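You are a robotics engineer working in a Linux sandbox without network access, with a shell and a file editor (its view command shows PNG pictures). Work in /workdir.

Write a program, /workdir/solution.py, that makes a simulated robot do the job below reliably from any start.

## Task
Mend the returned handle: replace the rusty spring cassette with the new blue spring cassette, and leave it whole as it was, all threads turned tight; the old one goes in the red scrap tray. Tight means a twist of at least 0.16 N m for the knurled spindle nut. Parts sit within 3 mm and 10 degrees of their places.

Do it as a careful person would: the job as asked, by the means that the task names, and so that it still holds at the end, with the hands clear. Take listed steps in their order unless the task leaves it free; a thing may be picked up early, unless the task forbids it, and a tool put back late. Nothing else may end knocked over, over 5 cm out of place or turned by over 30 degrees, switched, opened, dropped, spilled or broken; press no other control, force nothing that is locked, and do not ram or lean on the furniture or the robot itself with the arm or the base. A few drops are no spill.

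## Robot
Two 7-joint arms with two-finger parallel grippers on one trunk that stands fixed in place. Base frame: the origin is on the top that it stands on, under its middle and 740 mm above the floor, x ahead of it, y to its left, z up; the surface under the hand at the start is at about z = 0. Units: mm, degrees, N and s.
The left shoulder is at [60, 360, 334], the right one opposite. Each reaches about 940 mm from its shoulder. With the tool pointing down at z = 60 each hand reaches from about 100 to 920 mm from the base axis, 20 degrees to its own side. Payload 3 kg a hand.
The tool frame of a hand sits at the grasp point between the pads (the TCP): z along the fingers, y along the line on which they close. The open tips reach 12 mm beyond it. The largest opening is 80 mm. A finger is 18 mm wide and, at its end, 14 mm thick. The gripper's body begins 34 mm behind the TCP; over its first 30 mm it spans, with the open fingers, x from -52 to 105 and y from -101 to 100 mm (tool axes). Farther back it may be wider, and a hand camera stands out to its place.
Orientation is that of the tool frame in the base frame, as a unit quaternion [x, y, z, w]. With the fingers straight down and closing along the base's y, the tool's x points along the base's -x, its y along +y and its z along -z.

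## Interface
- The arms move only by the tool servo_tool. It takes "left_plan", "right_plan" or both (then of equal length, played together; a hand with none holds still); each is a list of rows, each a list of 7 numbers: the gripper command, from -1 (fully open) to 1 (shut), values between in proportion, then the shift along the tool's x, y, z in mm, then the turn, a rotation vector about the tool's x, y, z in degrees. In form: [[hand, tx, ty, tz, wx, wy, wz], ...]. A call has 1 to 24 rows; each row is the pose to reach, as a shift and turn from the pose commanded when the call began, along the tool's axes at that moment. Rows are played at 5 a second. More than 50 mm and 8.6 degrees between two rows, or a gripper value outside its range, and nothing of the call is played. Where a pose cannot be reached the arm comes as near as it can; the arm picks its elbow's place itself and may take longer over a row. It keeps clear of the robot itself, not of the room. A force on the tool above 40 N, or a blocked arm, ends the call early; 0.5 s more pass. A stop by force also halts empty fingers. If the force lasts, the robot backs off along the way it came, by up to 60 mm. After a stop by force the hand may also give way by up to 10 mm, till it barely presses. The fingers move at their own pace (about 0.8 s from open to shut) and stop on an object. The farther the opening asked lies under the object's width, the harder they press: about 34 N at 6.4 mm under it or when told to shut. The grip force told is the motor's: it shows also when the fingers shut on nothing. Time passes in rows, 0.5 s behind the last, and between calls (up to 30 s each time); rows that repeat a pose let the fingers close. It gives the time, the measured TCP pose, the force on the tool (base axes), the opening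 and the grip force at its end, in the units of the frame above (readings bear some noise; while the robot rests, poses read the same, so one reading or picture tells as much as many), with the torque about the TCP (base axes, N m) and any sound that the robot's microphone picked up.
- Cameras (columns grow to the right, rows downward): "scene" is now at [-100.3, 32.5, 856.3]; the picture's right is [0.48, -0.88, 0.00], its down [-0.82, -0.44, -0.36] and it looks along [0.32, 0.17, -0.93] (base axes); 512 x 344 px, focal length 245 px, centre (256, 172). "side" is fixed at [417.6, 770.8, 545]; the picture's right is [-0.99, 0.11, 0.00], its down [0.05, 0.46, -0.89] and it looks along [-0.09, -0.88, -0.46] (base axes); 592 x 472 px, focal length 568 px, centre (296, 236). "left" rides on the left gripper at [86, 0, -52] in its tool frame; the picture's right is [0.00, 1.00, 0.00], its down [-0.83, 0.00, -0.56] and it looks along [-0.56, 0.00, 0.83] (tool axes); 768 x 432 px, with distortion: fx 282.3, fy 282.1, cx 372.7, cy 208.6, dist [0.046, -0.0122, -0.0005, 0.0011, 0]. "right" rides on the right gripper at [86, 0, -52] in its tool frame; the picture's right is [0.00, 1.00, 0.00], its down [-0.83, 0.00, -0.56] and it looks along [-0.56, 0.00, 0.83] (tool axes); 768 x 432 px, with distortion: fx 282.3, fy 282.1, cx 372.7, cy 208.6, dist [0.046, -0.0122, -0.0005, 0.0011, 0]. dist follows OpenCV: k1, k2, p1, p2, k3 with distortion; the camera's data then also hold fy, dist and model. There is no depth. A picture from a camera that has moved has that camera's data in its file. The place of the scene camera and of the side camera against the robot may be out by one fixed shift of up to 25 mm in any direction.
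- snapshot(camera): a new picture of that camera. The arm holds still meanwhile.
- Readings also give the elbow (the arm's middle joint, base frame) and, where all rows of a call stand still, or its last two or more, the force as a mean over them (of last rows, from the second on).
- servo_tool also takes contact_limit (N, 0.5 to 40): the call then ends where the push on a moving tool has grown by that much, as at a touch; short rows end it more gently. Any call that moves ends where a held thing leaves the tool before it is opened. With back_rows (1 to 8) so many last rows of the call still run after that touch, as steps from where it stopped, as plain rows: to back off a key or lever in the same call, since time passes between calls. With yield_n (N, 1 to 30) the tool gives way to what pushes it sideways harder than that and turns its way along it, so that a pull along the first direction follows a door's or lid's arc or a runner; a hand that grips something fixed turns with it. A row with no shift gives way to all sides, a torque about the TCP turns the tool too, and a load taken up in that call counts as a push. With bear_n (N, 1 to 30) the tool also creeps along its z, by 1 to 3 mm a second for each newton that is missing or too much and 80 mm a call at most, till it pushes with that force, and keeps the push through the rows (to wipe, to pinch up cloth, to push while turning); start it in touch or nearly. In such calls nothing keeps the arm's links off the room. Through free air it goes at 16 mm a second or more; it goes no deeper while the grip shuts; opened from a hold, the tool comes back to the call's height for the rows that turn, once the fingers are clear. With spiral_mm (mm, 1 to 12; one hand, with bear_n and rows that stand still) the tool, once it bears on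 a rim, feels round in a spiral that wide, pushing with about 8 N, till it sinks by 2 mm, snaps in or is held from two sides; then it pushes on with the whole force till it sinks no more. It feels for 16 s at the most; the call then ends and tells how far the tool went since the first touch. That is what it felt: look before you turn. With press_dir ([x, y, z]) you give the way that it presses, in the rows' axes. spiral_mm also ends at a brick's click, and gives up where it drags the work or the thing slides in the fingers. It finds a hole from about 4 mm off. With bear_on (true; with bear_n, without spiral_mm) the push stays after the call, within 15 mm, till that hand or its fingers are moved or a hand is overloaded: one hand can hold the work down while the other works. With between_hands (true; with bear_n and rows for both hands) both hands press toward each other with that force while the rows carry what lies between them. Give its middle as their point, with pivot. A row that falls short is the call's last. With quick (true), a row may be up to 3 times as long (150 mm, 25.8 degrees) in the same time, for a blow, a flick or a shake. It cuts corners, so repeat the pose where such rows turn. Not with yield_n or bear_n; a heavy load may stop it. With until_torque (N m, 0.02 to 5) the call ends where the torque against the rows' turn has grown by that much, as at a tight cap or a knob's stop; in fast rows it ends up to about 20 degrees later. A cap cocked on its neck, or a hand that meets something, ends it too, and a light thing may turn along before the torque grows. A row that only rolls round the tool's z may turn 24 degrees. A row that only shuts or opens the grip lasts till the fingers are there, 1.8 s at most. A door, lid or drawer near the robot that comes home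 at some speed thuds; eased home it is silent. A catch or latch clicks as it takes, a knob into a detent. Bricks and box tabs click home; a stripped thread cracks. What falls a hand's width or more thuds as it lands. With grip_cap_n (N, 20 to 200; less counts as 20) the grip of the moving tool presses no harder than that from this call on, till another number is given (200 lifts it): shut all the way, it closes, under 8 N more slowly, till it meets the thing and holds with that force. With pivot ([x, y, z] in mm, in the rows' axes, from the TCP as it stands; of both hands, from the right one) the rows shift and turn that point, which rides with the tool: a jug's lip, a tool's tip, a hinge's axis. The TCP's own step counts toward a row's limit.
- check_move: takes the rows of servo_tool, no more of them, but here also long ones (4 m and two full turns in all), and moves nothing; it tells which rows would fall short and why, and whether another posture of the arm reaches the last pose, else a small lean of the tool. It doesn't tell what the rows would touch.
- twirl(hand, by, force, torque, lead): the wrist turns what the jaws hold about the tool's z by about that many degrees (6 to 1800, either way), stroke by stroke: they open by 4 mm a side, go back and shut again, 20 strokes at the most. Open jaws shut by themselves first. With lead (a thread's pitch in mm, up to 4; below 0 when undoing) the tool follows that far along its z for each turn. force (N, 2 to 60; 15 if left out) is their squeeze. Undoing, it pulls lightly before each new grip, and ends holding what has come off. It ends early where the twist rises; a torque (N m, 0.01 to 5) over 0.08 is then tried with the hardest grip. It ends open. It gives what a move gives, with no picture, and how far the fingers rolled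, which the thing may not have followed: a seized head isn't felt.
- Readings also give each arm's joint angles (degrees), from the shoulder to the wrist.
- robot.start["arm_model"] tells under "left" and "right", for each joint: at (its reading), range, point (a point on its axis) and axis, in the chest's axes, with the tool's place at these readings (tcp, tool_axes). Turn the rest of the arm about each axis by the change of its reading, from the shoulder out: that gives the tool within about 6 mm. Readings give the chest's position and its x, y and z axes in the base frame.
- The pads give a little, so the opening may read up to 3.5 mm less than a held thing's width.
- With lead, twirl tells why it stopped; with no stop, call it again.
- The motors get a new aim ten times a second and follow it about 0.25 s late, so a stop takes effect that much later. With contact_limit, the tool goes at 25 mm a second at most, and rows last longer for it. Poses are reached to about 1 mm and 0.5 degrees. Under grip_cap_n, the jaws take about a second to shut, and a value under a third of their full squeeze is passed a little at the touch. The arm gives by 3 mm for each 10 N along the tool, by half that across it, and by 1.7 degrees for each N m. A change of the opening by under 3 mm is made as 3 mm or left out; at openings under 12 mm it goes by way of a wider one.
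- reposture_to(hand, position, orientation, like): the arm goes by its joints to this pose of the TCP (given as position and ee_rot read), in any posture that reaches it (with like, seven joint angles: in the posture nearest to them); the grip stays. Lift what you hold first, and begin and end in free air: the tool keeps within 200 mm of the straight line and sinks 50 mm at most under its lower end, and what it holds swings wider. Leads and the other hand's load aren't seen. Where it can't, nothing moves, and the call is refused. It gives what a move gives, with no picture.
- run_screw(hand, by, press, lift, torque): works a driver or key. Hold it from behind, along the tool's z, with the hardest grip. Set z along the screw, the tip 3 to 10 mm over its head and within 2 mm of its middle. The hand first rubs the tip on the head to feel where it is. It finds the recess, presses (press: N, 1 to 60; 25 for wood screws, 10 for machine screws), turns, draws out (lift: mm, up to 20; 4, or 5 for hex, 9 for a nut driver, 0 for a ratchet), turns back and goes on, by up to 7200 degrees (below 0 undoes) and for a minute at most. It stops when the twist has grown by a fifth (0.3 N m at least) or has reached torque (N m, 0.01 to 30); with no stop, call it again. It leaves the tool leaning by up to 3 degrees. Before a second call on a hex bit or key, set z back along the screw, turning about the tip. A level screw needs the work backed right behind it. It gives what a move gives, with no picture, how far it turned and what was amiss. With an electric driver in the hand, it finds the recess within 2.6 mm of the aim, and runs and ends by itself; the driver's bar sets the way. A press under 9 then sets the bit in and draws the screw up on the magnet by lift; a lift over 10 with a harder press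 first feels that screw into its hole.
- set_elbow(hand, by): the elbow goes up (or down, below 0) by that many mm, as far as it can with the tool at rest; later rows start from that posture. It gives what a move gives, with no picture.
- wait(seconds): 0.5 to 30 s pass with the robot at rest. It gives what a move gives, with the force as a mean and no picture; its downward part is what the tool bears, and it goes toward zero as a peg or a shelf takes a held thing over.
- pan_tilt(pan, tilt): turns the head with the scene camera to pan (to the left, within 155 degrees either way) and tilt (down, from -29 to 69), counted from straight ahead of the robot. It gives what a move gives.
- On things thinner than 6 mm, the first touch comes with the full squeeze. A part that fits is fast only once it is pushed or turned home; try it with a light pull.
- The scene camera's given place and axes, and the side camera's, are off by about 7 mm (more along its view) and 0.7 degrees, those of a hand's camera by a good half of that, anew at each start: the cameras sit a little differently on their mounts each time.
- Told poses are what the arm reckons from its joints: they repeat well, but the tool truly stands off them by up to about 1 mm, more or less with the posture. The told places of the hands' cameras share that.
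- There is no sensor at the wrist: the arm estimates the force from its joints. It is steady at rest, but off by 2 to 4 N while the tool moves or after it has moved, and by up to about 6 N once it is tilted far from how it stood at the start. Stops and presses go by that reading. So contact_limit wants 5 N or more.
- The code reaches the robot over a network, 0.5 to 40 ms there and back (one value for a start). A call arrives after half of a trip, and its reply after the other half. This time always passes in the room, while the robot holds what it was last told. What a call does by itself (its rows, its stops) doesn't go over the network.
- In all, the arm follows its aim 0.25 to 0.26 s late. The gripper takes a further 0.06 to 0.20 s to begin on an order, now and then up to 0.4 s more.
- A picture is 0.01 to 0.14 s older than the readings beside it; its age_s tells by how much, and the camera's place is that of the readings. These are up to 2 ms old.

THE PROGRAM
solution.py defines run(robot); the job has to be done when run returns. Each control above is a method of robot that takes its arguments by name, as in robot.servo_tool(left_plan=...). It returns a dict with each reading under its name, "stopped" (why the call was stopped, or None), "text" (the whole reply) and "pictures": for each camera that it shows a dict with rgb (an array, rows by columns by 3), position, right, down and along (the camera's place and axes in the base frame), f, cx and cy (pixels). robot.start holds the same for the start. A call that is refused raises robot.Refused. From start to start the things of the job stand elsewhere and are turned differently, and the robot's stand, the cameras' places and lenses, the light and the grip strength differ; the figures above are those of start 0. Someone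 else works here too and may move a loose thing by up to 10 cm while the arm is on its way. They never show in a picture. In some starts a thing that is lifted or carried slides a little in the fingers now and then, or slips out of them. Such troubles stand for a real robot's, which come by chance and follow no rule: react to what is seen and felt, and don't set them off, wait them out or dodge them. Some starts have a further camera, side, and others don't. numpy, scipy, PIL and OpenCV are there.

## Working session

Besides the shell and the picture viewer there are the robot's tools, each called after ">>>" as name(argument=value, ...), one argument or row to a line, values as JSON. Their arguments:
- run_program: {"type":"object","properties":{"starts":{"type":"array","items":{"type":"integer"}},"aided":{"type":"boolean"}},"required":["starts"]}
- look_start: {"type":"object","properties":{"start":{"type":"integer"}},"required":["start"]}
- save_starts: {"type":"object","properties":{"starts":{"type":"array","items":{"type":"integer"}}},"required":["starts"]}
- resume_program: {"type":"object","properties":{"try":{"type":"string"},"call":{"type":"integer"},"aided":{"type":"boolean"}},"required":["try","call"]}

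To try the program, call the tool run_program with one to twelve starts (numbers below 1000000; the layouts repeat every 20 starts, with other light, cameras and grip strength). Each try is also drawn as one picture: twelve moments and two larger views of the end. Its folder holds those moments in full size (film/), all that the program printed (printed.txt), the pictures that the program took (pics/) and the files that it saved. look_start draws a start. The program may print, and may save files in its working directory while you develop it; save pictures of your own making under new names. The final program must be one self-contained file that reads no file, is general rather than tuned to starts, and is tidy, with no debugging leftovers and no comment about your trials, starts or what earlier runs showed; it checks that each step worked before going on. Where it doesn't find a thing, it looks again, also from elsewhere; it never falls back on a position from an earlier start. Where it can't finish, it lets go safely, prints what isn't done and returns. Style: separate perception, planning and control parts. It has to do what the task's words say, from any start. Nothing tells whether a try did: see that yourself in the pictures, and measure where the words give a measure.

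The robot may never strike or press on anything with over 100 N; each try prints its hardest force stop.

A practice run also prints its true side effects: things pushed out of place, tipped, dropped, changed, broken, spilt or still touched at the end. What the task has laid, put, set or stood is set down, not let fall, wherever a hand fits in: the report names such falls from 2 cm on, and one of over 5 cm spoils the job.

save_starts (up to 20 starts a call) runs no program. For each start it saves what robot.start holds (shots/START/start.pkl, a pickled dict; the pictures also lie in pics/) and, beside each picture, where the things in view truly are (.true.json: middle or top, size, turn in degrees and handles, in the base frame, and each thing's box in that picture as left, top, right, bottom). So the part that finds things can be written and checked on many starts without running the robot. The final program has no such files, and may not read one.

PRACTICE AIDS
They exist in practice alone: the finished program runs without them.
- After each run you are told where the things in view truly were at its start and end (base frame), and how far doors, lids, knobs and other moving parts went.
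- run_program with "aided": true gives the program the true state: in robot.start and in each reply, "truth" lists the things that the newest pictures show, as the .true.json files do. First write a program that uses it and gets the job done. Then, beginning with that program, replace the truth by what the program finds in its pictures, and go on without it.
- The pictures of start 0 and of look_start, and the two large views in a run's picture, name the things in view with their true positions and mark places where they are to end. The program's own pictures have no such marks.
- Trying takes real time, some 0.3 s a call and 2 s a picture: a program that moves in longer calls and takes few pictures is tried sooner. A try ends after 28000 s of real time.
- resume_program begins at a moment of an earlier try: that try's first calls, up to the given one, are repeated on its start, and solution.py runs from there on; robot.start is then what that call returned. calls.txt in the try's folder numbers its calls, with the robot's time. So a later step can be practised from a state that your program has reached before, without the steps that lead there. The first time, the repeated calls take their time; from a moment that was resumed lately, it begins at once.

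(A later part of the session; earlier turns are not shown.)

```bash
cd /workdir && sed -n 300,569p src/c_planning.py
```

```text
    def shun(self, side, posture):
        self.shunned[side].append(posture)
        self.shunned_places.append(self.room.chains[side].forward(posture)[0][0, :3, 3] * [1, 1, 0])

    def clearance(self, side, joints, opening, solids, load=None):
        """For each posture the gap between the arm, with its load (balls in the tool frame), and the solids."""
        chain = self.room.chains[side]
        hand = hand_balls(opening) if load is None else np.vstack([hand_balls(opening), load])
        return np.minimum(gaps(solids, carry(chain.forward(joints)[0], hand[:, :3]), hand[:, 3]),
                          gaps(solids, *chain.forearm(joints)))

    def stances(self, side, tools, opening, part=None, back=HOVER, margin=CLOSEST):
        """For each tool pose: what it costs to work there (inf if the arm can't), and the posture to look from."""
        room, chain = self.room, self.room.chains[side]
        solids = room.trunk() + room.parked_arm(side) + room.furniture() + room.loose([part])
        (fingers, body), hovers = np.split(hand_balls(opening), [FINGER_BALLS]), tools @ shift(0, 0, -back)
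        if part is not None and opening > part.opening:
            fingers = np.vstack([hand_balls(width)[:FINGER_BALLS] for width in np.linspace(part.opening, opening, 3)])
        gap = np.min([gaps(solids, carry(tools @ shift(0, 0, -back * share), body[:, :3]), body[:, 3])
                      for share in (0, 0.33, 0.67, 1)], axis=0)
        gap = np.minimum(gap, (carry(tools, body[:, :3])[..., 2] - body[:, 3]).min(1))
        finger_balls = carry(tools, fingers[:, :3])
        tips = (finger_balls[..., 2] - fingers[:, 3]).min()
        beside = [solid for solid in solids if top(solid) > tips + 2 - margin]
        gap = np.minimum(gap, gaps(beside, finger_balls, fingers[:, 3]))
        costs, postures = np.full(len(tools), np.inf), np.zeros((len(tools), 7))
        free = np.flatnonzero(gap > margin)
        for swivel in (0, -45, 45) if len(free) else ():
            low, low_slack = chain.solve(tools[free], chain.usual_postures(tools[free], swivel))
            high, high_slack = chain.solve(hovers[free], low)
            slack = np.where(np.abs(high - low).max(1) < 40, np.minimum(low_slack, high_slack), -1)
            least = np.minimum.reduce([gap[free]] + [gaps(solids, *chain.forearm(joints)) for joints in (low, high)])
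            cost = (np.maximum(0, 18 - slack) / 5) ** 2 + (np.maximum(0, 16 - least) / 5) ** 2 + abs(swivel) / 60
            cost += 5 * sum(np.abs(high - posture).max(1) < 20 for posture in self.shunned[side])
            cost[(slack < 5 + margin) | (least < margin)] = np.inf
            better = cost < costs[free]
            costs[free[better]], postures[free[better]] = cost[better], high[better]
        return costs, postures

    def sights(self, side, spot, distance, lean, start, taken=()):
        """Postures from which the camera looks at the spot from that far off.

        The handiest come first, and those with the camera near one of the places already taken last.
        """
        back = shift(*-(CAMERA_PLACE + distance * CAMERA_AXIS))
        yaws = EVERY_WAY if distance < 300 else np.array([0, -15, 15, -30, 30])
        tools = np.array([tool_pose(spot, yaw, lean) @ back for yaw in yaws])
        costs, postures = self.stances(side, tools, WIDEST, back=0)
        if distance < 300:
            lines = carry(tools, CAMERA_PLACE + np.outer(np.arange(0, distance - 20, 10), CAMERA_AXIS))
            costs += np.clip(10 - gaps(self.room.trunk() + self.room.furniture(), lines, 0), 0, 20) / 6
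        costs += np.abs(postures - start).max(1) / 200 if distance < 300 else np.abs(yaws) / 10
        cameras = carry(tools, CAMERA_PLACE[None])[:, 0]
        sameness = sum(np.maximum(0, 3 - np.linalg.norm(cameras - place, axis=1) / 50) for place in taken)
        return [postures[i] for i in np.argsort(costs + sameness) if costs[i] < 6]

    def onlooker(self, spot, side):
        """The arm that gets a close look at the spot from more sides; the given one unless it is much worse."""
        ways = {name: len(self.sights(name, spot, 200, 5, DRAWN_IN)) for name in OTHER}
        return side if ways[side] >= min(5, ways[OTHER[side]]) else OTHER[side]

    def calibration_postures(self, side, start):
        """Postures for close views of the handle from as many sides as the arm can."""
        spot = (self.room.handle @ shift(0, 30, PLATE_TOP))[:3, 3]
        slanted = sorted(self.sights(side, spot, 185, 0, start), key=lambda joints: joints[6])
        chosen = [slanted[i] for i in sorted(set(np.linspace(0, len(slanted) - 1, 4).astype(int))) if slanted]
        if chosen and abs(chosen[0][6] - start[6]) > abs(chosen[-1][6] - start[6]):
            chosen.reverse()
        return self.sights(side, spot, 200, STRAIGHT_DOWN - 4, start)[:1] + chosen

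    def spindle(self, part):
        yaws = [part.lug_way] if part.keyed else EVERY_WAY
        return Goal.among("spindle", [raised(self.room.handle, part.seat)], [0], yaws)

    def plate(self, part):
        """The nut's or the cam's waiting place on the handle's plate."""
        spot = self.room.handle @ shift(0, {NUT: 54, CAM: -58}[part], PLATE_TOP)
        return Goal.among("plate", [spot], [0], [part.lug_way] if part.keyed else EVERY_WAY)

    def tray(self, part):
        offsets = grid(14, 28, 14)
        spots = [self.room.tray @ shift(x, y, TRAY_FLOOR) for x, y, _ in offsets]
        return Goal.among("tray", spots, np.linalg.norm(offsets, axis=1) / 20, EVERY_WAY[::2])

    def bench(self, part):
        """Free places on the bench, the roomy ones near the handle first."""
        room = self.room
        spots = grid(160, 400, 40) + [260, 0, 0]
        spots = spots[room.open_bench(spots, part.reach + 20, [part])]
        cramped = sum(~room.open_bench(spots, gap, [part]) for gap in (60, 75, 90))
        crowded = sum(np.linalg.norm(spots - pose[:3, 3], axis=1) < 170
                      for other, pose in room.parts.items() if other is not part and pose[2, 3] < 2)
        detour = sum(np.linalg.norm(spots - pose[:3, 3], axis=1) for pose in (room.handle, room.parts.get(part, room.handle)))
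        shunned = sum(np.linalg.norm(spots - place, axis=1) < 70 for place in self.shunned_places)
        costs = detour / 300 + 0.5 * cramped + 2 * crowded + 4 * shunned
        return Goal.among("bench", [shift(*spot) for spot in spots], costs, EVERY_WAY[::2])

    def rest(self, part, grip):
        """Places on the bench where the part, however it is held, comes down as nearly flat as the hand allows."""
        pose = min((tool_pose((0, 0, 0), 0, lean) @ inverse(grip) for lean in range(-20, 41, 5)), key=tilt)
        pose = raised(shift(*-part.middle(pose)) @ pose, part.middle_height(pose[2, 2]))
        bench = self.bench(part)
        return Goal(bench.places @ pose, bench.costs + (tilt(pose) / 25) ** 2, "rest")

    @staticmethod
    def grips(part, lean=0, lug_free=False, yaws=EVERY_WAY):
        """Tool poses in the part's frame, with their costs. In the handle the fingers must keep off the lug."""
        off_square = np.abs(wrap(2 * yaws)) / 2 * part.keyed
        usable = (off_square <= 30) | lug_free
        tips = part.rise + 9 * np.sin(np.radians(abs(lean)))
        grips = [tool_pose((0, 0, tips + 3), yaw, lean) @ shift(0, 0, -9) for yaw in yaws[usable]]
        return np.array(grips), abs(lean) / 10 + 0.4 * np.minimum(off_square[usable] / 30, 2) ** 2

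    def best_place(self, side, part, grip, goal, start=None):
        """Where in the goal the arm best puts the part with that grip: cost, the part's pose, posture above it.

        With a posture to start from, the part is in the hand already, a little off the plan; then less room will do.
        """
        best, order, margin = (np.inf, None, None), np.argsort(goal.costs), CLOSEST if start is None else 1.0
        for batch in np.array_split(order, len(order) // 200 + 1):
            if goal.costs[batch[0]] >= best[0]:
                break
            costs, postures = self.stances(side, goal.places[batch] @ grip, part.opening, part, margin=margin)
            costs += goal.costs[batch] + (0 if start is None else np.abs(postures - start).max(1) / 200)
            if costs.min() < best[0]:
                best = costs.min(), goal.places[batch[costs.argmin()]], postures[costs.argmin()]
        return best

    def direct_leg(self, side, part, goal):
        """The best way in which the arm takes the part from where it lies to the goal; None if it can't."""
        stacked = part in self.room.stacked()
        leans = (0,) if goal.kind == "spindle" or (stacked and part is not OLD) else LEANS
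        lug_free = not (goal.kind == "spindle" or stacked)
        best, least = None, np.inf
        for way, lean in itertools.product((0, -1, 1) if lug_free else (0,), leans):
            if SWEEP * abs(way) + abs(lean) / 10 + goal.costs.min() >= least:
                continue
            grips, costs = self.grips(part, lean, lug_free, np.arange(0, 360, 5) if way else EVERY_WAY)
            opening = WIDEST if way else part.opening
            toward_lug = -way * grips[:, 0, 1]
            asides = way * (opening / 2 - 3.5 - np.maximum(part.radius, (part.reach + 1) * toward_lug))
            tools = self.room.parts[part] @ grips @ np.array([shift(0, aside, 0) for aside in asides])
            costs = costs + SWEEP * abs(way) + self.stances(side, tools, opening, part)[0]
            for i in np.argsort(costs)[:len(costs) if len(goal.places) == 1 else 1]:
                if costs[i] + goal.costs.min() < least:
                    cost = costs[i] + self.best_place(side, part, grips[i], goal)[0]
                    if cost < least:
                        best, least = Leg(side, grips[i], asides[i], opening, goal, cost), cost
        return best

    def righting_leg(self, side, part):
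        """The best way in which the arm lays down a part that leans or stands on its rim; None if it can't.

        The jaws go across its width, so that the hand can tip it; where they don't fit in, across its faces.
        """
        pose, options = self.room.parts[part], []
        height = part.middle_height(pose[2, 2])
        yaws = range(0, 360, 90 if tilt(pose) > 35 else 30)
        for yaw, lean, play in itertools.product(yaws, range(-30, 61, 10), (18, 8)):
            by_faces = yaw % 180 == 90 and tilt(pose) > 35
            depth = 6 * np.cos(np.radians(lean)) + 9 * np.sin(np.radians(abs(lean)))
            if depth < height - 1 and not (by_faces and tilt(pose) < 75):
                middle = part.middle(pose) + [0, 0, by_faces * part.radius / 2]
                tool = tool_pose(middle, bearing(pose[:3, 2]) + yaw, lean) @ shift(0, 0, -6)
                opening = min(WIDEST, (part.height if by_faces else 2 * part.reach) + play)
                cost = self.stances(side, tool[None], opening, part)[0][0] + 2 * (play < 10) + (yaw % 180 > 0)
                options.append((cost, inverse(pose) @ tool, opening))
        best, least = None, np.inf
        for cost, grip, opening in sorted(options, key=lambda option: option[0]):
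            goal = self.rest(part, grip)
            if cost + goal.costs.min() < least - 0.5:
                cost += self.best_place(side, part, grip, goal)[0]
                if cost < least:
                    best, least = Leg(side, grip, 0.0, opening, goal, cost), cost
        return best

    def handover(self, sides, part, goal):
        """The places on the bench from which one of the arms can take the part on to the goal."""
        grips, grip_costs = self.grips(part)
        bench, onward = self.bench(part), np.inf
        for side in sides:
            costs = grip_costs + [self.best_place(side, part, grip, goal)[0] for grip in grips]
            if np.isfinite(costs.min()):
                there = self.stances(side, bench.places @ grips[costs.argmin()], part.opening, part)[0]
                onward = np.minimum(onward, there + costs.min())
        costs = bench.costs + 2 * onward
        return Goal(bench.places[np.isfinite(costs)], costs[np.isfinite(costs)])

    def next_leg(self, part, goal, fitter):
        """The next carry toward the goal. Only the arm called fitter works on the spindle."""
        def cheapest(legs):
            return min(filter(None, legs), key=lambda leg: leg.cost + 3 * (leg.side != fitter), default=None)

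        def best(sides, goal):
            return cheapest(self.direct_leg(side, part, goal) for side in sides if len(goal.places))

        room = self.room
        takers = [fitter] if part in room.stacked() else list(room.chains)
        bringers = [fitter] if goal.kind == "spindle" else list(room.chains)
        if tilt(room.parts[part]) > 1:
            return cheapest(self.righting_leg(side, part) for side in takers)
        if part in room.upside_down or part in room.fallen and goal.kind == "spindle":
            return best(takers, self.bench(part))
        direct = best([side for side in takers if side in bringers], goal)
        if direct and direct.cost < RELAY + 2:
            return direct
        relay = best(takers, self.handover(bringers, part, goal))
        return direct if direct and (relay is None or direct.cost < relay.cost + RELAY) else relay

    def meeting(self, giver, part, grip):
        """How the giver passes an upside down part to the other hand, in the air and with the jaws crossed.

        Returns the new grip, and for each arm its tool pose and the posture from which it goes there.
        """
        toward_giver = np.sign(self.room.chains[giver].shoulder[1])
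        places = np.array([shift(*MEETING) @ turn(-90 * toward_giver, 0, 0) @ turn(0, 0, roll) for roll in EVERY_WAY])
        places = np.vstack([places, places])
        yaws = heading(part.flip @ grip) + np.repeat([-90, 90], len(EVERY_WAY))
        grips = self.grips(part, 0, True, yaws)[0]
        tools = {giver: places @ grip, OTHER[giver]: places @ part.flip @ grips}
        stances = {side: self.stances(side, tools[side], WIDEST) for side in tools}
        costs = sum(costs for costs, _ in stances.values())
        best = costs.argmin()
        if np.isinf(costs[best]):
            raise Trouble(f"the hands can't meet to turn the {part.name} over")
        return grips[best], {side: (tools[side][best], stances[side][1][best]) for side in tools}

    def fitter(self):
        """The arm that stands better to the whole length of the handle."""
        tools = np.vstack([self.room.handle @ shift(0, y, 120) @ self.grips(NUT)[0] for y in (-90, 0, 90)])
        return min(self.room.chains, key=lambda side: np.minimum(self.stances(side, tools, 50)[0], 5).mean())

    def route(self, side, start, goal, opening, load=None):
        """Postures that lead from one to the other, clear of the room; None if there are none.

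        If no way keeps well clear of the robot too, that is left to the robot, which guards itself.
        """
        room, ends = self.room, np.array([start, goal])
        things = room.furniture() + room.loose([])
        for solids in (things + room.trunk() + room.parked_arm(side), things):
            wanted = min(20.0, self.clearance(side, ends, opening, solids, load).min() - 2)
            best, widest = None, min(CLOSEST, wanted)
            for way in self.detours(room.chains[side], ends):
                stops = [start] + way + [goal]
                path = [np.linspace(a, b, int(np.abs(b - a).max() / 3) + 2) for a, b in zip(stops, stops[1:])]
                gap = self.clearance(side, np.vstack(path), opening, solids, load).min()
                if gap >= wanted:
                    return stops[1:]
                if gap > widest:
                    best, widest = stops[1:], gap
            if best is not None:
                return best
        return None

    @staticmethod
    def detours(chain, ends):
        """Lists of postures to pass between the two ends, the plain ones first."""
        tools, lifts = chain.forward(ends)[0], []
        for height, outward in itertools.product((150, 200, 260, 330, 400), (0, 90)):
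            lifted = tools.copy()
            lifted[:, 2, 3] = np.maximum(tools[:, 2, 3], height)
            lifted[:, 0, 3] += outward * (tools[:, 0, 3] < 200)
            joints, slack = chain.solve(lifted, ends.clip(chain.low + 12, chain.high - 12))
            useful = (slack > 2) & (np.abs(lifted - tools).max((1, 2)) > 10) & (np.abs(joints - ends).max(1) < 70)
            lifts.append([[joints[i]] * int(useful[i]) for i in (0, 1)])
        drawn_in = [chain.drawn_in(joints) for joints in ends]
        for middle in ([], drawn_in[:1], drawn_in[1:], drawn_in):
            for leaving, arriving in [([], [])] + lifts:
                yield leaving + middle + arriving
```

```bash
cd /workdir && sed -n 1,310p src/d_control.py
```

```text
# ======================================================================================
# Control
# ======================================================================================

GRIP_FORCE = 40.0
TIGHT = 0.25                                    # N m; the job asks for 0.16, and the arm's reading is rough
SEATED = 5.0                                    # how far above its seat a part may seem to be, having slid in the fingers
CARRY_HEIGHT = STUD_TOP + 7                     # for a part that has slid as far as it can
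STILL = np.eye(4)
SURVEY_SPOTS = ((290, -60, 0), (290, 170, 0), (290, -270, 0), (150, -130, 0), (150, 130, 0))
SWEEP_SPOTS = [(130, y, 0) for y in (-170, 0, 170)] + [(340, y, 0) for y in (-500, -300, -100, 100, 300, 500)]


@dataclass
class Load:
    """A part in the hand, and the tool's pose in the part's frame."""
    part: Part
    grip: np.ndarray

    @property
    def balls(self):
        balls = part_balls(self.part)
        return np.c_[carry(inverse(self.grip), balls[:, :3]), balls[:, 3]]


class Arm:
    """One arm with its gripper and camera. Its aim is the pose last commanded, its pose the one last read."""

    def __init__(self, robot, side):
        self.robot, self.side = robot, side
        self.mount_error, self.calibrated, self.first_views = np.zeros(6), False, []
        self.jaw_command, self.load, self.heard = -1.0, None, ""
        self.read(robot.start)
        self.aim = self.pose

    def read(self, reply):
        def reading(name):
            return np.array(reply[f"{self.side}_{name}"], float)

        self.pose = shift(*reading("position"))
        self.pose[:3, :3] = Rotation.from_quat(reading("ee_rot")).as_matrix()
        self.joints, self.opening = reading("joint angles"), float(reading("opening"))
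        self.heard += "".join(line for line in reply["text"].splitlines() if line.startswith("heard"))

    def call(self, control, **arguments):
        """Use one of the robot's controls, and notice at once when the load is lost."""
        try:
            reply = getattr(self.robot, control)(**arguments)
        except self.robot.Refused as refusal:
            raise Blocked(f"{control} was refused: {refusal}") from None
        self.read(reply)
        if self.load and not self.holds(self.load.part, self.load.grip):
            self.load, self.aim = None, self.pose
            raise Mishap("it has slipped out of the fingers")
        return reply

    def look(self):
        return View(self.robot.snapshot(camera=self.side)["pictures"][self.side], self.mount_error)

    def play(self, steps, **options):
        """Play poses that are given from the aim, one row each. False if the call was stopped."""
        plan = np.array([[self.jaw_command, *step[:3, 3], *rotation_vector(step)] for step in steps])
        stopped = self.call("servo_tool", **{f"{self.side}_plan": plan.tolist()}, **options)["stopped"]
        self.aim = self.pose if stopped or "bear_n" in options else self.aim @ steps[-1]
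        return not stopped

    def move(self, target, step=25.0, **options):
        """Go straight to the target, so many mm a row. False if the call was stopped."""
        while True:
            rest = inverse(self.aim) @ target
            way, spin = rest[:3, 3], rotation_vector(rest)
            count = int(max(np.linalg.norm(way) / step, np.linalg.norm(spin) / 8)) + 1
            shares = np.arange(1, min(count, 24) + 1) / count
            if not self.play([shift(*way * share) @ turn(*spin * share) for share in shares], **options):
                return False
            if count <= 24:
                return True

    def is_at(self, target, within=2.0):
        miss = inverse(target) @ self.pose
        return np.linalg.norm(miss[:3, 3]) < within and np.linalg.norm(rotation_vector(miss)) < 2

    def reach(self, target, **options):
        """Go straight to the target through free air, and see to it that the tool is there."""
        for within in (1.3, 2.0, 2.0):
            unhindered = self.move(target, **options)
            if self.is_at(target, within if unhindered else 2.0):
                return
            if not unhindered:
                raise Blocked("the hand was stopped on its way")
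            self.aim = self.pose
        raise Blocked("the hand fell short of its place")

    def swing(self, pose, posture):
        """Go by the joints to the pose, in about that posture."""
        stopped = self.call("reposture_to", hand=self.side, position=pose[:3, 3].tolist(), like=posture.tolist(),
                            orientation=Rotation.from_matrix(pose[:3, :3]).as_quat().tolist())["stopped"]
        self.aim = pose if self.is_at(pose) else self.pose
        if stopped:
            raise Mishap(f"the arm was {stopped}")

    def open(self, opening):
        self.jaw_command, self.load = 1 - 2 * min(opening, WIDEST) / WIDEST, None
        self.play([STILL])

    def shut(self):
        self.jaw_command = 1.0
        self.play([STILL] * 3, grip_cap_n=GRIP_FORCE)

    def holds(self, part, grip=STILL):
        """Whether the jaws are as far apart as the part keeps them, across its width or its faces."""
        least, most = (part.height,) * 2 if abs(grip[2, 1]) > 0.7 else (2 * part.radius, part.radius + part.reach)
        return least - 4.5 < self.opening < most + 2.5

    def twirl(self, by, force):
        """Turn what is between the jaws along its thread. Returns how far, and whether it stopped early."""
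        self.load = None
        reply = self.call("twirl", hand=self.side, by=by, force=force, lead=float(np.sign(by)) * THREAD_PITCH)
        self.aim = self.pose
        return abs(reply["fingers rolled"]), bool(reply["stopped"])


class Job:
    """The steps of the repair. One arm works at a time, while the other is parked."""

    def __init__(self, robot):
        chest = shift(*robot.start["chest position"])
        chest[:3, :3] = np.transpose(robot.start["chest axes"])
        self.arms = {side: Arm(robot, side) for side in OTHER}
        self.room = Room({side: Chain(robot.start["arm_model"][side], chest) for side in OTHER})
        self.planner = Planner(self.room)
        self.arm = self.arms["right"]
        self.fitter = self.stance = None
        self.survey_spots = list(SURVEY_SPOTS)

    def steps(self):
        plan = self.planner
        return [("find the handle, the tray and the new cassette", self.survey),
                ("take off the dust cup", lambda: self.bring(CUP, plan.bench)),
                ("take off the nut", lambda: self.bring(NUT, plan.plate)),
                ("take off the stop cam", lambda: self.bring(CAM, plan.plate)),
                ("put the rusty cassette in the scrap tray", self.scrap),
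                ("fit the blue cassette", lambda: self.bring(NEW, plan.spindle)),
                ("fit the stop cam", lambda: self.bring(CAM, plan.spindle)),
                ("fit the nut and turn it tight", lambda: self.bring(NUT, plan.spindle)),
                ("press on the dust cup", lambda: self.bring(CUP, plan.spindle))]

    # ---- getting about ----

    def follow(self, postures, end=None):
        """Go through the postures, by the joints or else with the tool along the same way; end is the last pose."""
        arm, chain, hops = self.arm, self.room.chains[self.arm.side], []
        for start, goal in zip([arm.joints] + postures, postures):
            hops += list(np.linspace(start, goal, int(np.abs(goal - start)[:6].max() / 45) + 2)[1:])
        poses = chain.forward(np.array(hops))[0]
        if end is not None:
            poses[-1] = end
        for pose, posture in zip(poses, hops):
            try:
                arm.swing(pose, posture)
            except Blocked:
                for stop in [*chain.forward(np.linspace(arm.joints, posture, 5)[1:-1])[0], pose]:
                    arm.reach(stop)

    def travel(self, posture, pose=None):
        arm = self.arm
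        self.stance = arm.side, posture
        way = self.planner.route(arm.side, arm.joints, posture, arm.opening, arm.load and arm.load.balls)
        if way is None:
            raise Blocked("there is no free way for the arm")
        self.follow(way, pose)

    def use(self, side):
        """Make ready to work with one arm: the other is parked, and this one's camera is calibrated."""
        self.park(self.arms[OTHER[side]])
        self.arm = self.arms[side]
        if not self.arm.calibrated:
            self.calibrate()

    def park(self, arm):
        self.arm, parking = arm, self.room.parking[arm.side]
        if np.abs(arm.joints - parking).max() > 20:
            self.travel(parking)

    def centre_wrist(self):
        """Roll the hand till its last joint has room to turn either way."""
        arm = self.arm
        arm.reach(arm.aim @ turn(0, 0, self.room.chains[arm.side].roll_to_middle(arm.joints)))

    def back_off(self):
        """Take the open hand away from whatever it is next to."""
        arm = self.arm
        if arm.pose[2, 3] < 70 + PLATE_TOP * self.room.over_handle(arm.pose):
            arm.reach(arm.aim @ shift(0, 0, -HOVER))

    def views_from(self, postures):
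        """Each of the postures that the arm gets to, with the picture from there."""
        for posture in postures:
            with contextlib.suppress(Blocked):
                self.travel(posture)
                yield posture, self.arm.look()

    def views_of(self, spot, *sights):
        """Pictures of the spot, one for each distance and lean, or as near to them as the arm can get."""
        def postures(distance, lean):
            for farther, steeper in itertools.product((0, 45, 90), (0, 12, -12)):
                yield from self.planner.sights(arm.side, spot, distance + farther, lean + steeper, arm.joints, taken)[:2]

        arm, taken = self.arm, []
        for sight in sights:
            for _, view in itertools.islice(self.views_from(itertools.islice(postures(*sight), 2)), 1):
                taken.append(view.place)
                yield view

    def revisit(self):
        """Pairs of pictures of the handle: those that were taken first, and new ones from the same places."""
        self.use(self.fitter)
        return [(before, after) for posture, before in self.arm.first_views for _, after in self.views_from([posture])]

    def overviews(self):
        """Pictures of the bench from above, each from another place."""
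        for _ in SURVEY_SPOTS:
            self.survey_spots.append(self.survey_spots.pop(0))
            yield from self.views_of(self.survey_spots[-1], (430, STRAIGHT_DOWN))

    # ---- finding things ----

    def survey(self):
        room = self.room
        for side in ("left", "right"):
            self.arm = self.arms[side]
            self.follow([room.chains[side].drawn_in(self.arm.joints)] + [room.parking[side]] * (side == "left"))
        views, handle = [], None
        for view in self.overviews():
            views.append(view)
            handle = find_handle(view) if handle is None else handle
            room.tray = find_tray(view) if room.tray is None else room.tray
            if handle is not None and room.tray is not None:
                break
        else:
            raise Trouble("the handle or the scrap tray is not to be seen")
        slanted = list(self.views_of(handle[:3, 3] + [230, 0, 0], (500, 10)))
        room.handle, room.leaflet = handle, find_leaflet(views[-1:] + slanted, handle)
        room.parts = {part: raised(handle, part.seat) @ turn(0, 0, part.lug_way) for part in (OLD, CAM, NUT, CUP)}
        self.fitter = self.planner.fitter()
        self.use(self.fitter)
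        tries = [find_part(view, NEW, shift(250, 0, 0), 520, lambda places: room.open_bench(places, 2)) for view in views]
        room.parts[NEW], share = max(tries, key=by_score)
        if share < SEEN:
            self.search(NEW, room.parts[NEW][:3, 3])

    def calibrate(self):
        """Learn how the camera sits on the hand, and where exactly the handle is."""
        arm, room = self.arm, self.room
        arm.first_views = list(self.views_from(self.planner.calibration_postures(arm.side, arm.joints)))
        arm.calibrated, views = True, [view for _, view in arm.first_views]
        mount_error, handle, share = calibrate(views, room.handle) if len(views) >= 3 else (None, None, 0)
        if share > 0.4:
            arm.mount_error = mount_error
            if arm.side == self.fitter:
                room.set_handle(handle)
        elif arm.side == self.fitter:
            raise Trouble("the handle is not seen well enough to work on it")

    def sweep(self, spot):
        """Close pictures of the whole bench, one at a time, those near the spot first."""
        for place in sorted(np.array(SWEEP_SPOTS), key=lambda place: np.linalg.norm(place - spot)):
            self.use(self.planner.onlooker(place, self.arm.side))
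            yield from self.views_of(place, (280, STRAIGHT_DOWN))

    def search(self, part, spot):
        """Look for a part, however it lies: at the spot first, then all over the bench."""
        room, tried, best = self.room, [], Sighting()
        room.parts.pop(part, None)
        room.fallen.discard(part)
        views = list(self.views_of(spot, (280, STRAIGHT_DOWN), (280, 10)))
        on_spindle = [find_on_spindle(view, part, room.handle) for view in views]
        if len(views) > 1 and min(share for _, share in on_spindle) > SEEN:
            room.parts[part] = on_spindle[-1][0]
            return
        pairs = self.revisit() if part in (NUT, CAM) else []
        for views in filter(None, itertools.chain([[after for _, after in pairs], views], zip(self.sweep(spot)))):
            places = room.resting_places(part, views[0].aim, 230)
            found = find_fallen(views, part, places[~unchanged(pairs, places + [0, 0, 10])], room.floor_for(part))
            for middle in [part.middle(pose) for pose, score in found[:3] if score > 0.7 * part.plain]:
                if best.sureness < 1 and all(np.linalg.norm(middle - other) > 12 for other in tried):
                    tried.append(middle)
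                    best = max(best, self.inspect(part, middle), key=lambda sighting: sighting.sureness)
            if best.sureness >= 1:
                break
        if best.sureness < 0.45:
            raise Trouble(f"the {part.name} is not to be seen")
        room.parts[part] = best.pose
        if not best.flat:
            room.fallen.add(part)
        if best.sureness < 0.7:
            raise OutOfReach(f"the {part.name} is not seen well enough to be taken")

    def inspect(self, part, middle):
        """Take a close look at what may be the part."""
        self.use(self.planner.onlooker(middle, self.arm.side))
        views = list(self.views_of(middle, (200, STRAIGHT_DOWN), (200, 5), (200, 5)))
        return sight_part(views, part, middle, self.room) if len(views) > 1 else Sighting()

    def locate(self, part, view):
        """Find a part in a close view. Returns by how many mm and degrees it lay off."""
        room, expected, flipped = self.room, self.room.parts[part], False
        if part in room.stacked():
```

```bash
cd /workdir && sed -n 310,611p src/d_control.py; cat dev/mk.sh; cat dev/hooks.py
```

```text
        if part in room.stacked():
            pose, share = find_on_spindle(view, part, room.handle)
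        else:
            pose, share = find_part(view, part, expected, 12)
            if share < SEEN:
                pose, share = find_part(view, part, expected, 120, lambda places: room.floor(places) == places[:, 2])
            flipped = upside_down(view, part, pose) != (part in room.upside_down)
        if share < SEEN - 0.1 * (part is CUP):
            raise Mishap("it is not seen where it should be")
        room.parts[part] = pose
        room.upside_down ^= {part} if flipped else set()
        turned = 180 if flipped else abs(wrap(heading(pose) - heading(expected))) * part.keyed
        return np.linalg.norm((pose - expected)[:3, 3]), turned

    def check_tray(self, view):
        """See that the tray stands where it stood; if not, find it again."""
        room, last = self.room, self.room.tray
        for view in itertools.chain([view], self.overviews()):
            tray = find_tray(view, last)
            if tray is not None:
                room.tray = tray
                break
        else:
            raise Trouble("the scrap tray is not to be seen")
        if apart(tray, last) > 12 or abs(wrap(2 * (heading(tray) - heading(last)))) > 20:
            raise Mishap("the tray has been moved")

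    # ---- moving parts ----

    def bring(self, part, goal_of):
        """Carry a part to its goal, by way of the bench where one grip or one arm won't do."""
        upset = False
        for _ in range(14):
            try:
                if upset:
                    self.recover(part)
                upset, goal = False, goal_of(part)
                leg = self.approach(part, goal)
                self.take(part, leg)
                self.put(self.turn_over() if part in self.room.upside_down else leg.goal)
                if leg.goal is goal:
                    return
            except Mishap as mishap:
                print(f"The {part.name}: {mishap}. Trying again.")
                upset = True
                if isinstance(mishap, Blocked):
                    self.planner.shun(*self.stance)
        raise Trouble(f"too many mishaps with the {part.name}")

    def scrap(self):
        """Put the rusty cassette in the tray. If it has slipped in where no hand fits, it may stay so."""
        try:
            self.bring(OLD, self.planner.tray)
        except OutOfReach:
            if not self.room.in_tray(OLD):
                raise

    def approach(self, part, goal):
        """Bring a hand over the part, wherever it has got to. Returns the plan for the carry."""
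        leg = None
        for look in range(6):
            if leg is None:
                self.room.make_way(self.room.parts[part][:3, 3])
                leg = self.planner.next_leg(part, goal, self.fitter)
            if leg is None:
                raise OutOfReach(f"no arm can carry the {part.name} to its place")
            self.use(leg.side)
            tool = leg.tool(self.room.parts[part])
            costs, postures = self.planner.stances(leg.side, tool[None], leg.opening, part)
            if np.isinf(costs[0]):
                leg = None
                continue
            hover, self.stance = tool @ shift(0, 0, -HOVER), (leg.side, postures[0])
            if np.abs(postures[0] - self.arm.joints).max() < 15 and apart(hover, self.arm.pose) < 60:
                self.arm.reach(hover)
            else:
                self.travel(postures[0], hover)
            distance, angle = (0, 0) if part in self.room.fallen else self.locate(part, self.arm.look())
            if distance < 2 and angle < 3 + look:
                return leg
            if distance > 12 or angle > 15:
                leg = None
        raise Mishap("it does not stay in its place")

    def take(self, part, leg):
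        arm, room = self.arm, self.room
        pose, stacked = room.parts[part], part in room.stacked()
        tool = leg.tool(pose)
        arm.open(leg.opening)
        self.close_on(part, tool, leg.grip)
        if stacked and part is NUT:
            pose = self.unscrew(pose)
        grip = inverse(pose) @ arm.pose
        arm.load = Load(part, grip @ shift(0, part.middle(inverse(grip))[1], 0))
        del room.parts[part]
        room.fallen.discard(part)
        if stacked and part is CUP:
            arm.move(raised(arm.aim, 16), step=1.5)
        self.lift()
        if stacked and part is NUT:
            self.centre_wrist()

    def close_on(self, part, tool, grip):
        """Bring the open jaws round the part and shut them."""
        arm = self.arm
        arm.reach(tool @ shift(0, 0, -40))
        arm.reach(tool, step=5, contact_limit=10)
        arm.shut()
        if not arm.holds(part, grip):
            raise Mishap("the jaws did not close on it")

    def lift(self):
        """Raise the hand till what it holds is clear of the stud, or well off the bench."""
        arm, balls = self.arm, self.arm.load.balls
        underside = (carry(arm.pose, balls[:, :3])[:, 2] - balls[:, 3]).min()
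        if underside > PLATE_TOP - 5:
            arm.reach(raised(arm.aim, max(0, CARRY_HEIGHT + arm.load.part.play - underside)), step=6)
        elif underside < 30:
            arm.reach(arm.aim @ shift(0, 0, -35 - arm.load.part.play))

    def turn_over(self):
        """Pass the load, which is upside down, to the other hand. Returns where that can set it down."""
        giver, taker = self.arm, self.arms[OTHER[self.arm.side]]
        part = giver.load.part
        grip, stances = self.planner.meeting(giver.side, part, giver.load.grip)
        try:
            for self.arm in (giver, taker):
                tool, posture = stances[self.arm.side]
                self.travel(posture, tool @ shift(0, 0, -HOVER))
            giver.reach(stances[giver.side][0])
            taker.open(part.opening)
            self.close_on(part, giver.pose @ inverse(giver.load.grip) @ part.flip @ grip, grip)
            giver.open(part.opening)
            taker.load = Load(part, grip)
            self.room.upside_down.remove(part)
        finally:
            holder, free = (taker, giver) if taker.load else (giver, taker)
            free.open(part.opening)
            free.reach(free.aim @ shift(0, 0, -HOVER))
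            self.park(free)
            self.arm = holder
        return self.planner.rest(part, grip)

    def put(self, goal):
        """Carry the load to the goal, put it there, and see that it is there."""
        arm, room, part, grip = self.arm, self.room, self.arm.load.part, self.arm.load.grip
        _, place, posture = self.planner.best_place(arm.side, part, grip, goal, arm.joints)
        if place is None:
            raise Mishap("with this grip the arm does not reach its place")
        tool = place @ grip
        above = raised(tool, part.play + min(36, CARRY_HEIGHT - place[2, 3]))
        self.travel(room.chains[arm.side].solve(above[None], posture[None])[0][0], above)
        if goal.kind == "tray":
            self.check_tray(arm.look())
            self.travel(room.chains[arm.side].solve(above[None], posture[None])[0][0], above)
        if goal.kind != "spindle":
            self.set_down(tool)
        else:
            {NUT: self.screw_on, CUP: self.press_on}.get(part, self.slip_on)(tool)
        room.parts[part] = place
        arm.open(part.opening)
        arm.reach(arm.aim @ shift(0, 0, -HOVER))
        if goal.kind == "rest":
            return self.recover(part)
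        view = arm.look()
        distance, angle = self.locate(part, view)
        if goal.kind == "tray":
            self.check_tray(view)
        if goal.kind == "spindle" and (distance > 3 or angle > 8) or goal.kind == "tray" and distance > 20:
            raise Mishap("it does not lie as it should")

    def set_down(self, tool):
        """Lower the load till it touches, which is early if it has slid in the fingers."""
        arm = self.arm
        for _ in range(3):
            arm.move(raised(tool, -2.5), step=3, contact_limit=6)
            if arm.pose[2, 3] < tool[2, 3] + 2:
                return
        if arm.pose[2, 3] > tool[2, 3] + arm.load.part.play + 1:
            raise Blocked("something is in the way")

    def recover(self, part):
        """Get to where the part lies at a known place and the hand is empty."""
        arm, room = self.arm, self.room
        if arm.load:
            self.lift()
            return self.put(self.planner.rest(part, arm.load.grip))
        last = room.parts.pop(part, arm.pose)
        room.upside_down.discard(part)
        arm.open(max(arm.opening, part.opening))
        self.back_off()
        self.use(arm.side)
        spot = last[:3, 3] * [1, 1, 0] + [0, 0, PLATE_TOP * room.over_handle(last) + 10]
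        self.search(part, spot)

    def withdraw(self):
        """Leave nothing in the hand, and the hand clear of the work."""
        arm = self.arm
        with contextlib.suppress(Trouble):
            if arm.load:
                self.recover(arm.load.part)
        with contextlib.suppress(Trouble):
            if arm.load:
                arm.move(raised(arm.aim, -arm.aim[2, 3]), step=3, contact_limit=6)
        with contextlib.suppress(Trouble):
            arm.open(max(arm.opening, arm.load.part.opening if arm.load else 0))
            self.back_off()
            self.travel(self.room.parking[arm.side])

    # ---- work on the spindle ----

    def unscrew(self, pose):
        """Undo the gripped nut till it is free. Returns its pose then."""
        arm = self.arm
        height, middles = arm.pose[2, 3] - pose[2, 3], []
        for _ in range(6):
            arm.twirl(-800, GRIP_FORCE)
            middles.append(arm.pose[:2, 3])
            if arm.holds(NUT):
                arm.shut()
                if len(middles) > 2:
                    self.room.set_handle(frame((*np.mean(middles, axis=0), 0), heading(self.room.handle)))
                return raised(self.room.handle, arm.pose[2, 3] - height)
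        raise Mishap("it does not come off its thread")

    def slip_on(self, tool):
        """Lower a keyed part over the stud and the square, feeling for the way where it catches."""
        def seated():
            return arm.pose[2, 3] < tool[2, 3] + SEATED

        arm = self.arm
        wiggle = [turn(0, 0, 5 * np.sin(phase)) for phase in np.linspace(0, 2 * np.pi, 17)[1:]]
        for attempt in range(4):
            if attempt > 1:
                arm.play(wiggle, bear_n=6, yield_n=3)
            arm.move(raised(arm.aim, tool[2, 3] - 2 - arm.aim[2, 3]), step=2, contact_limit=7)
            if not seated():
                arm.play([STILL] * 2, bear_n=8, spiral_mm=3 + attempt)
            if seated():
                arm.play([STILL] * 3, bear_n=8)
                return
        raise Mishap("it does not go down on the spindle")

    def screw_on(self, tool):
        """Set the nut on the stud, run it down its thread and turn it tight."""
        arm, whole = self.arm, 360 * THREAD_TURNS
        start = raised(tool, THREAD_TURNS * THREAD_PITCH)
        arm.move(raised(start, -2), step=1.5, contact_limit=6)
        if arm.pose[2, 3] > start[2, 3] + 1.2:
            arm.play([STILL] * 2, bear_n=6, spiral_mm=4)
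        self.room.parts[NUT] = raised(self.room.handle, NUT.rests[1])
        rolled = 0.0
        for _ in range(7):
            angle, stopped = arm.twirl(720, 15)
            rolled += angle
            if rolled > whole + (-200 if stopped else 200):
                return self.tighten(tool)
            arm.reach(tool_pose((*tool[:2, 3], arm.pose[2, 3]), heading(arm.pose) + 180))
        raise Mishap("it does not run down its thread")

    def tighten(self, tool):
        """Turn the nut with the hardest grip till the twist has been reached in two strokes running."""
        arm, reached = self.arm, 0
        roll = self.room.chains[arm.side].roll_to_middle(arm.joints)
        start = tool_pose(tool[:3, 3], heading(arm.pose) + 180) @ turn(0, 0, np.clip(roll - 30, -170, 170))
        for _ in range(10):
            arm.open(NUT.opening - 10)
            arm.reach(start)
            arm.shut()
            if not arm.holds(NUT):
                break
            free = arm.play([turn(0, 0, angle) for angle in range(8, 49, 8)], until_torque=TIGHT)
            reached = 0 if free else reached + 1
            if reached == 2:
                arm.play([turn(0, 0, angle) for angle in (8, 16, 24)])
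                return
        raise Mishap("it does not turn tight")

    def press_on(self, tool):
        """Press the cup down till it is heard to snap home."""
        arm = self.arm
        arm.heard = ""
        arm.move(raised(tool, -1), step=2, contact_limit=8)
        if arm.pose[2, 3] > tool[2, 3] + SEATED:
            arm.play([STILL] * 2, bear_n=8, spiral_mm=5)
        arm.play([STILL] * 10, bear_n=30)
        if "snap" not in arm.heard:
            arm.move(raised(arm.aim, -15), step=1)
        if "snap" not in arm.heard:
            raise Mishap("it does not snap home")


def run(robot):
    job = Job(robot)
    steps = job.steps()
    try:
        while steps:
            steps[0][1]()
            print("Done:", steps.pop(0)[0])
    except Trouble as trouble:
        print(f"Stopped: {trouble}. Not done: {'; '.join(name for name, _ in steps)}.")
    job.withdraw()
#!/bin/bash
# mk.sh [final | extra dev files]
cd /workdir
if [ "$1" = final ]; then cat src/*.py > solution.py; else cat src/*.py dev/hooks.py "$@" > solution.py; fi
python3 -m py_compile solution.py && python3 -m pyflakes solution.py 2>/dev/null | head; wc -l solution.py


# ---- dev hooks ----
import time as _time
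np.set_printoptions(suppress=True, linewidth=220, precision=2)
_S = dict(n=0, truth={}, t=0)
def _xyz(p): return '(%.1f %.1f %.1f y%.1f t%.1f)' % (*p[:3, 3], heading(p), tilt(p))
def _extra(rep):
    skip = ('time_s', 'left_', 'right_', 'chest', 'head pan', 'right joints', 'left joints')
    s = ' | '.join(l for l in rep['text'].split('\n') if not l.startswith(skip))
    for a, b in (('the force on the tool changed by as much as was asked', 'TOUCH'), ("; the commanded pose now lies on the row's line, as far along as the tool got", ''),
                 ('; the commanded pose is now the measured one', ''), ('stopped in row ', 'row'), (' (left hand):', ''), (' (right hand):', ''),
                 ('it sank and bears again, or is held from two sides', 'SANK'), (' tool went since the first touch', '')):
        s = s.replace(a, b)
    return s[:200]
class _Spy:
    def __init__(self, robot): self.r = robot; self.start = robot.start; self.Refused = robot.Refused
    def __getattr__(self, control):
        def f(**a):
            side = a.get('hand') or a.get('camera') or ('left' if 'left_plan' in a else 'right')
            try: rep = getattr(self.r, control)(**a)
            except self.Refused as e:
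                print('   REFUSED', control, side, np.round(a.get('position', 0)), np.round(a.get('like', 0)), e); raise
            _S['n'] += 1
            if control == 'snapshot':
                _S['truth'] = {t['name']: t for t in rep.get('truth', [])}
                print('   #%d look' % _S['n'], side, {n[:4]: (t['centre'], t['yaw'], t['tilt']) for n, t in _S['truth'].items() if n.split()[-1] in ('cassette', 'cam', 'nut', 'cup') and abs(t['tilt']) > 2} or '')
                return rep
            pose = shift(*rep[side + '_position']); pose[:3, :3] = Rotation.from_quat(rep[side + '_ee_rot']).as_matrix(); q = np.array(rep[side + '_joint angles'])
            opts = ' '.join('%s=%g' % (k[:6], v) for k, v in a.items() if k not in ('left_plan', 'right_plan', 'hand', 'position', 'orientation', 'like'))
            rows = a.get(side + '_plan')
            print('   #%d %.0fs %s %s %s %s%s f%s op%.1f/%.0f %s' % (_S['n'], rep['time_s'], side[0], control[:5] + (str(len(rows)) if rows else ''), opts, _xyz(pose @ turn(0, 180, 0)),
                  ' q' + str(np.round(q).astype(int).tolist()).replace(' ', '') if control != 'servo_tool' else '', str(np.round(rep[side + '_wrist_force']).astype(int).tolist()).replace(' ', ''), rep[side + '_opening'], rep[side + '_finger_force'], _extra(rep)),
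                  ('dq %.0f' % np.abs(q - a['like']).max()) if 'like' in a else '')
            return rep
        return f
def _true(part):
    for n, t in _S['truth'].items():
        if part.name in n: return 'TRUE %s y%s t%s' % (t['centre'], t['yaw'], t['tilt'])
    return ''
_fp = find_part
def find_part(view, part, near, span, *a, **k):
    pose, share = _fp(view, part, near, span, *a, **k)
    if share > .3 or span < 500: print('  find', part.name[:9], span, _xyz(pose), 'share %.2f' % share, _true(part))
    return pose, share
_fs = find_on_spindle
def find_on_spindle(view, part, handle):
    pose, share = _fs(view, part, handle)
    print('  spindle', part.name[:9], _xyz(pose), 'dz %.1f' % (pose[2, 3] - part.seat), 'share %.2f' % share, _true(part)); return pose, share
_ff = find_fallen
_CASES = []
def find_fallen(views, part, places, floor):
    r = _ff(views, part, places, floor); close = _S.get('inspecting', False); room = _S['job'].room
    t = [t for n, t in _S['truth'].items() if part.name in n]
    _CASES.append(dict(part=part.name, close=close, views=[(v.n, v.me) for v in views], places=places.astype(np.float32) if close else None, true=t[0] if t else None,
                       handle=room.handle, tray=room.tray, leaflet=room.leaflet, parts={p.name: q for p, q in room.parts.items()}))
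    print('  INSPECT' if close else '  fallen', part.name[:9], len(views), ' | '.join('%.2f (%.0f %.0f %.0f) t%.0f b%.0f' % (sc, *part.middle(l), tilt(l), bearing(l[:3, 2])) for l, sc in r[:2 if close else 3]), _true(part)); return r
_insp = Job.inspect
def _insp2(self, *a):
    _S['inspecting'] = True
    try: return _insp(self, *a)
    finally: _S['inspecting'] = False
Job.inspect = _insp2
_look = Arm.look
def _look2(self):
    v = _look(self); v.n, v.me = _S['n'], self.mount_error.copy(); return v
Arm.look = _look2
_init = Job.__init__
def _init2(self, robot): _init(self, robot); _S['job'] = self
Job.__init__ = _init2
_un = unchanged
def unchanged(pairs, points):
    r = _un(pairs, points)
    if pairs:
        t = [t['centre'] for n, t in _S['truth'].items() if 'nut' in n or 'cam' in n]
        def vals(p):
            o, n = (np.array([v.sample(v.project(p + grid(8, 8, 4)), LIGHT) for v in vs]) for vs in zip(*pairs)); return ','.join('%.0f/%.0f' % (100 * a, 100 * b) for a, b in zip((n - o).std(1), o.std(1)))
        print('  UNCHANGED %.2f' % r.mean(), 'foot %.2f plate %.2f' % tuple(r[points[:, 2] == z + 10].mean() if (points[:, 2] == z + 10).any() else -1 for z in (8, 80)), [(p, vals(np.array(p, float)), bool(_un(pairs, np.array([p], float))[0])) for p in t])
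    return r
_ud = upside_down
def upside_down(view, part, pose):
    r = _ud(view, part, pose)
    if r: print('  UPSIDE DOWN', part.name[:9], _true(part))
    return r
_cal = calibrate
def calibrate(views, handle):
    r = _cal(views, handle); print('  calibrate', len(views), r[0], _xyz(handle), '->', _xyz(r[1]), 'share %.2f' % r[2]); return r
for _n in ('find_handle', 'find_tray', 'find_leaflet'):
    def _w(f, n):
        def g(*a):
            r = f(*a); print('  ' + n, None if r is None else _xyz(r)); return r
        return g
    globals()[_n] = _w(globals()[_n], _n)
_nl = Planner.next_leg
def _next(self, part, goal, fitter):
    t = _time.process_time(); leg = _nl(self, part, goal, fitter)
    print('  leg', part.name[:9], leg and (leg.side, _xyz(leg.tool(self.room.parts[part]) @ turn(0, 180, 0)), 'aside %.0f' % leg.aside, 'direct' if leg.goal is goal else 'relay' if leg.goal.kind != 'rest' else 'righting, to tilt %.0f' % tilt(leg.goal.places[0]), 'cost %.1f' % leg.cost), '%.1fs' % (_time.process_time() - t)); return leg
Planner.next_leg = _next
_run = run
def run(robot):
    try: _run(_Spy(robot))
    except Exception:
        import traceback; print(traceback.format_exc())
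    finally:
        import pickle; pickle.dump(_CASES, open('cases.pkl', 'wb')); print('.' * 2600)
```

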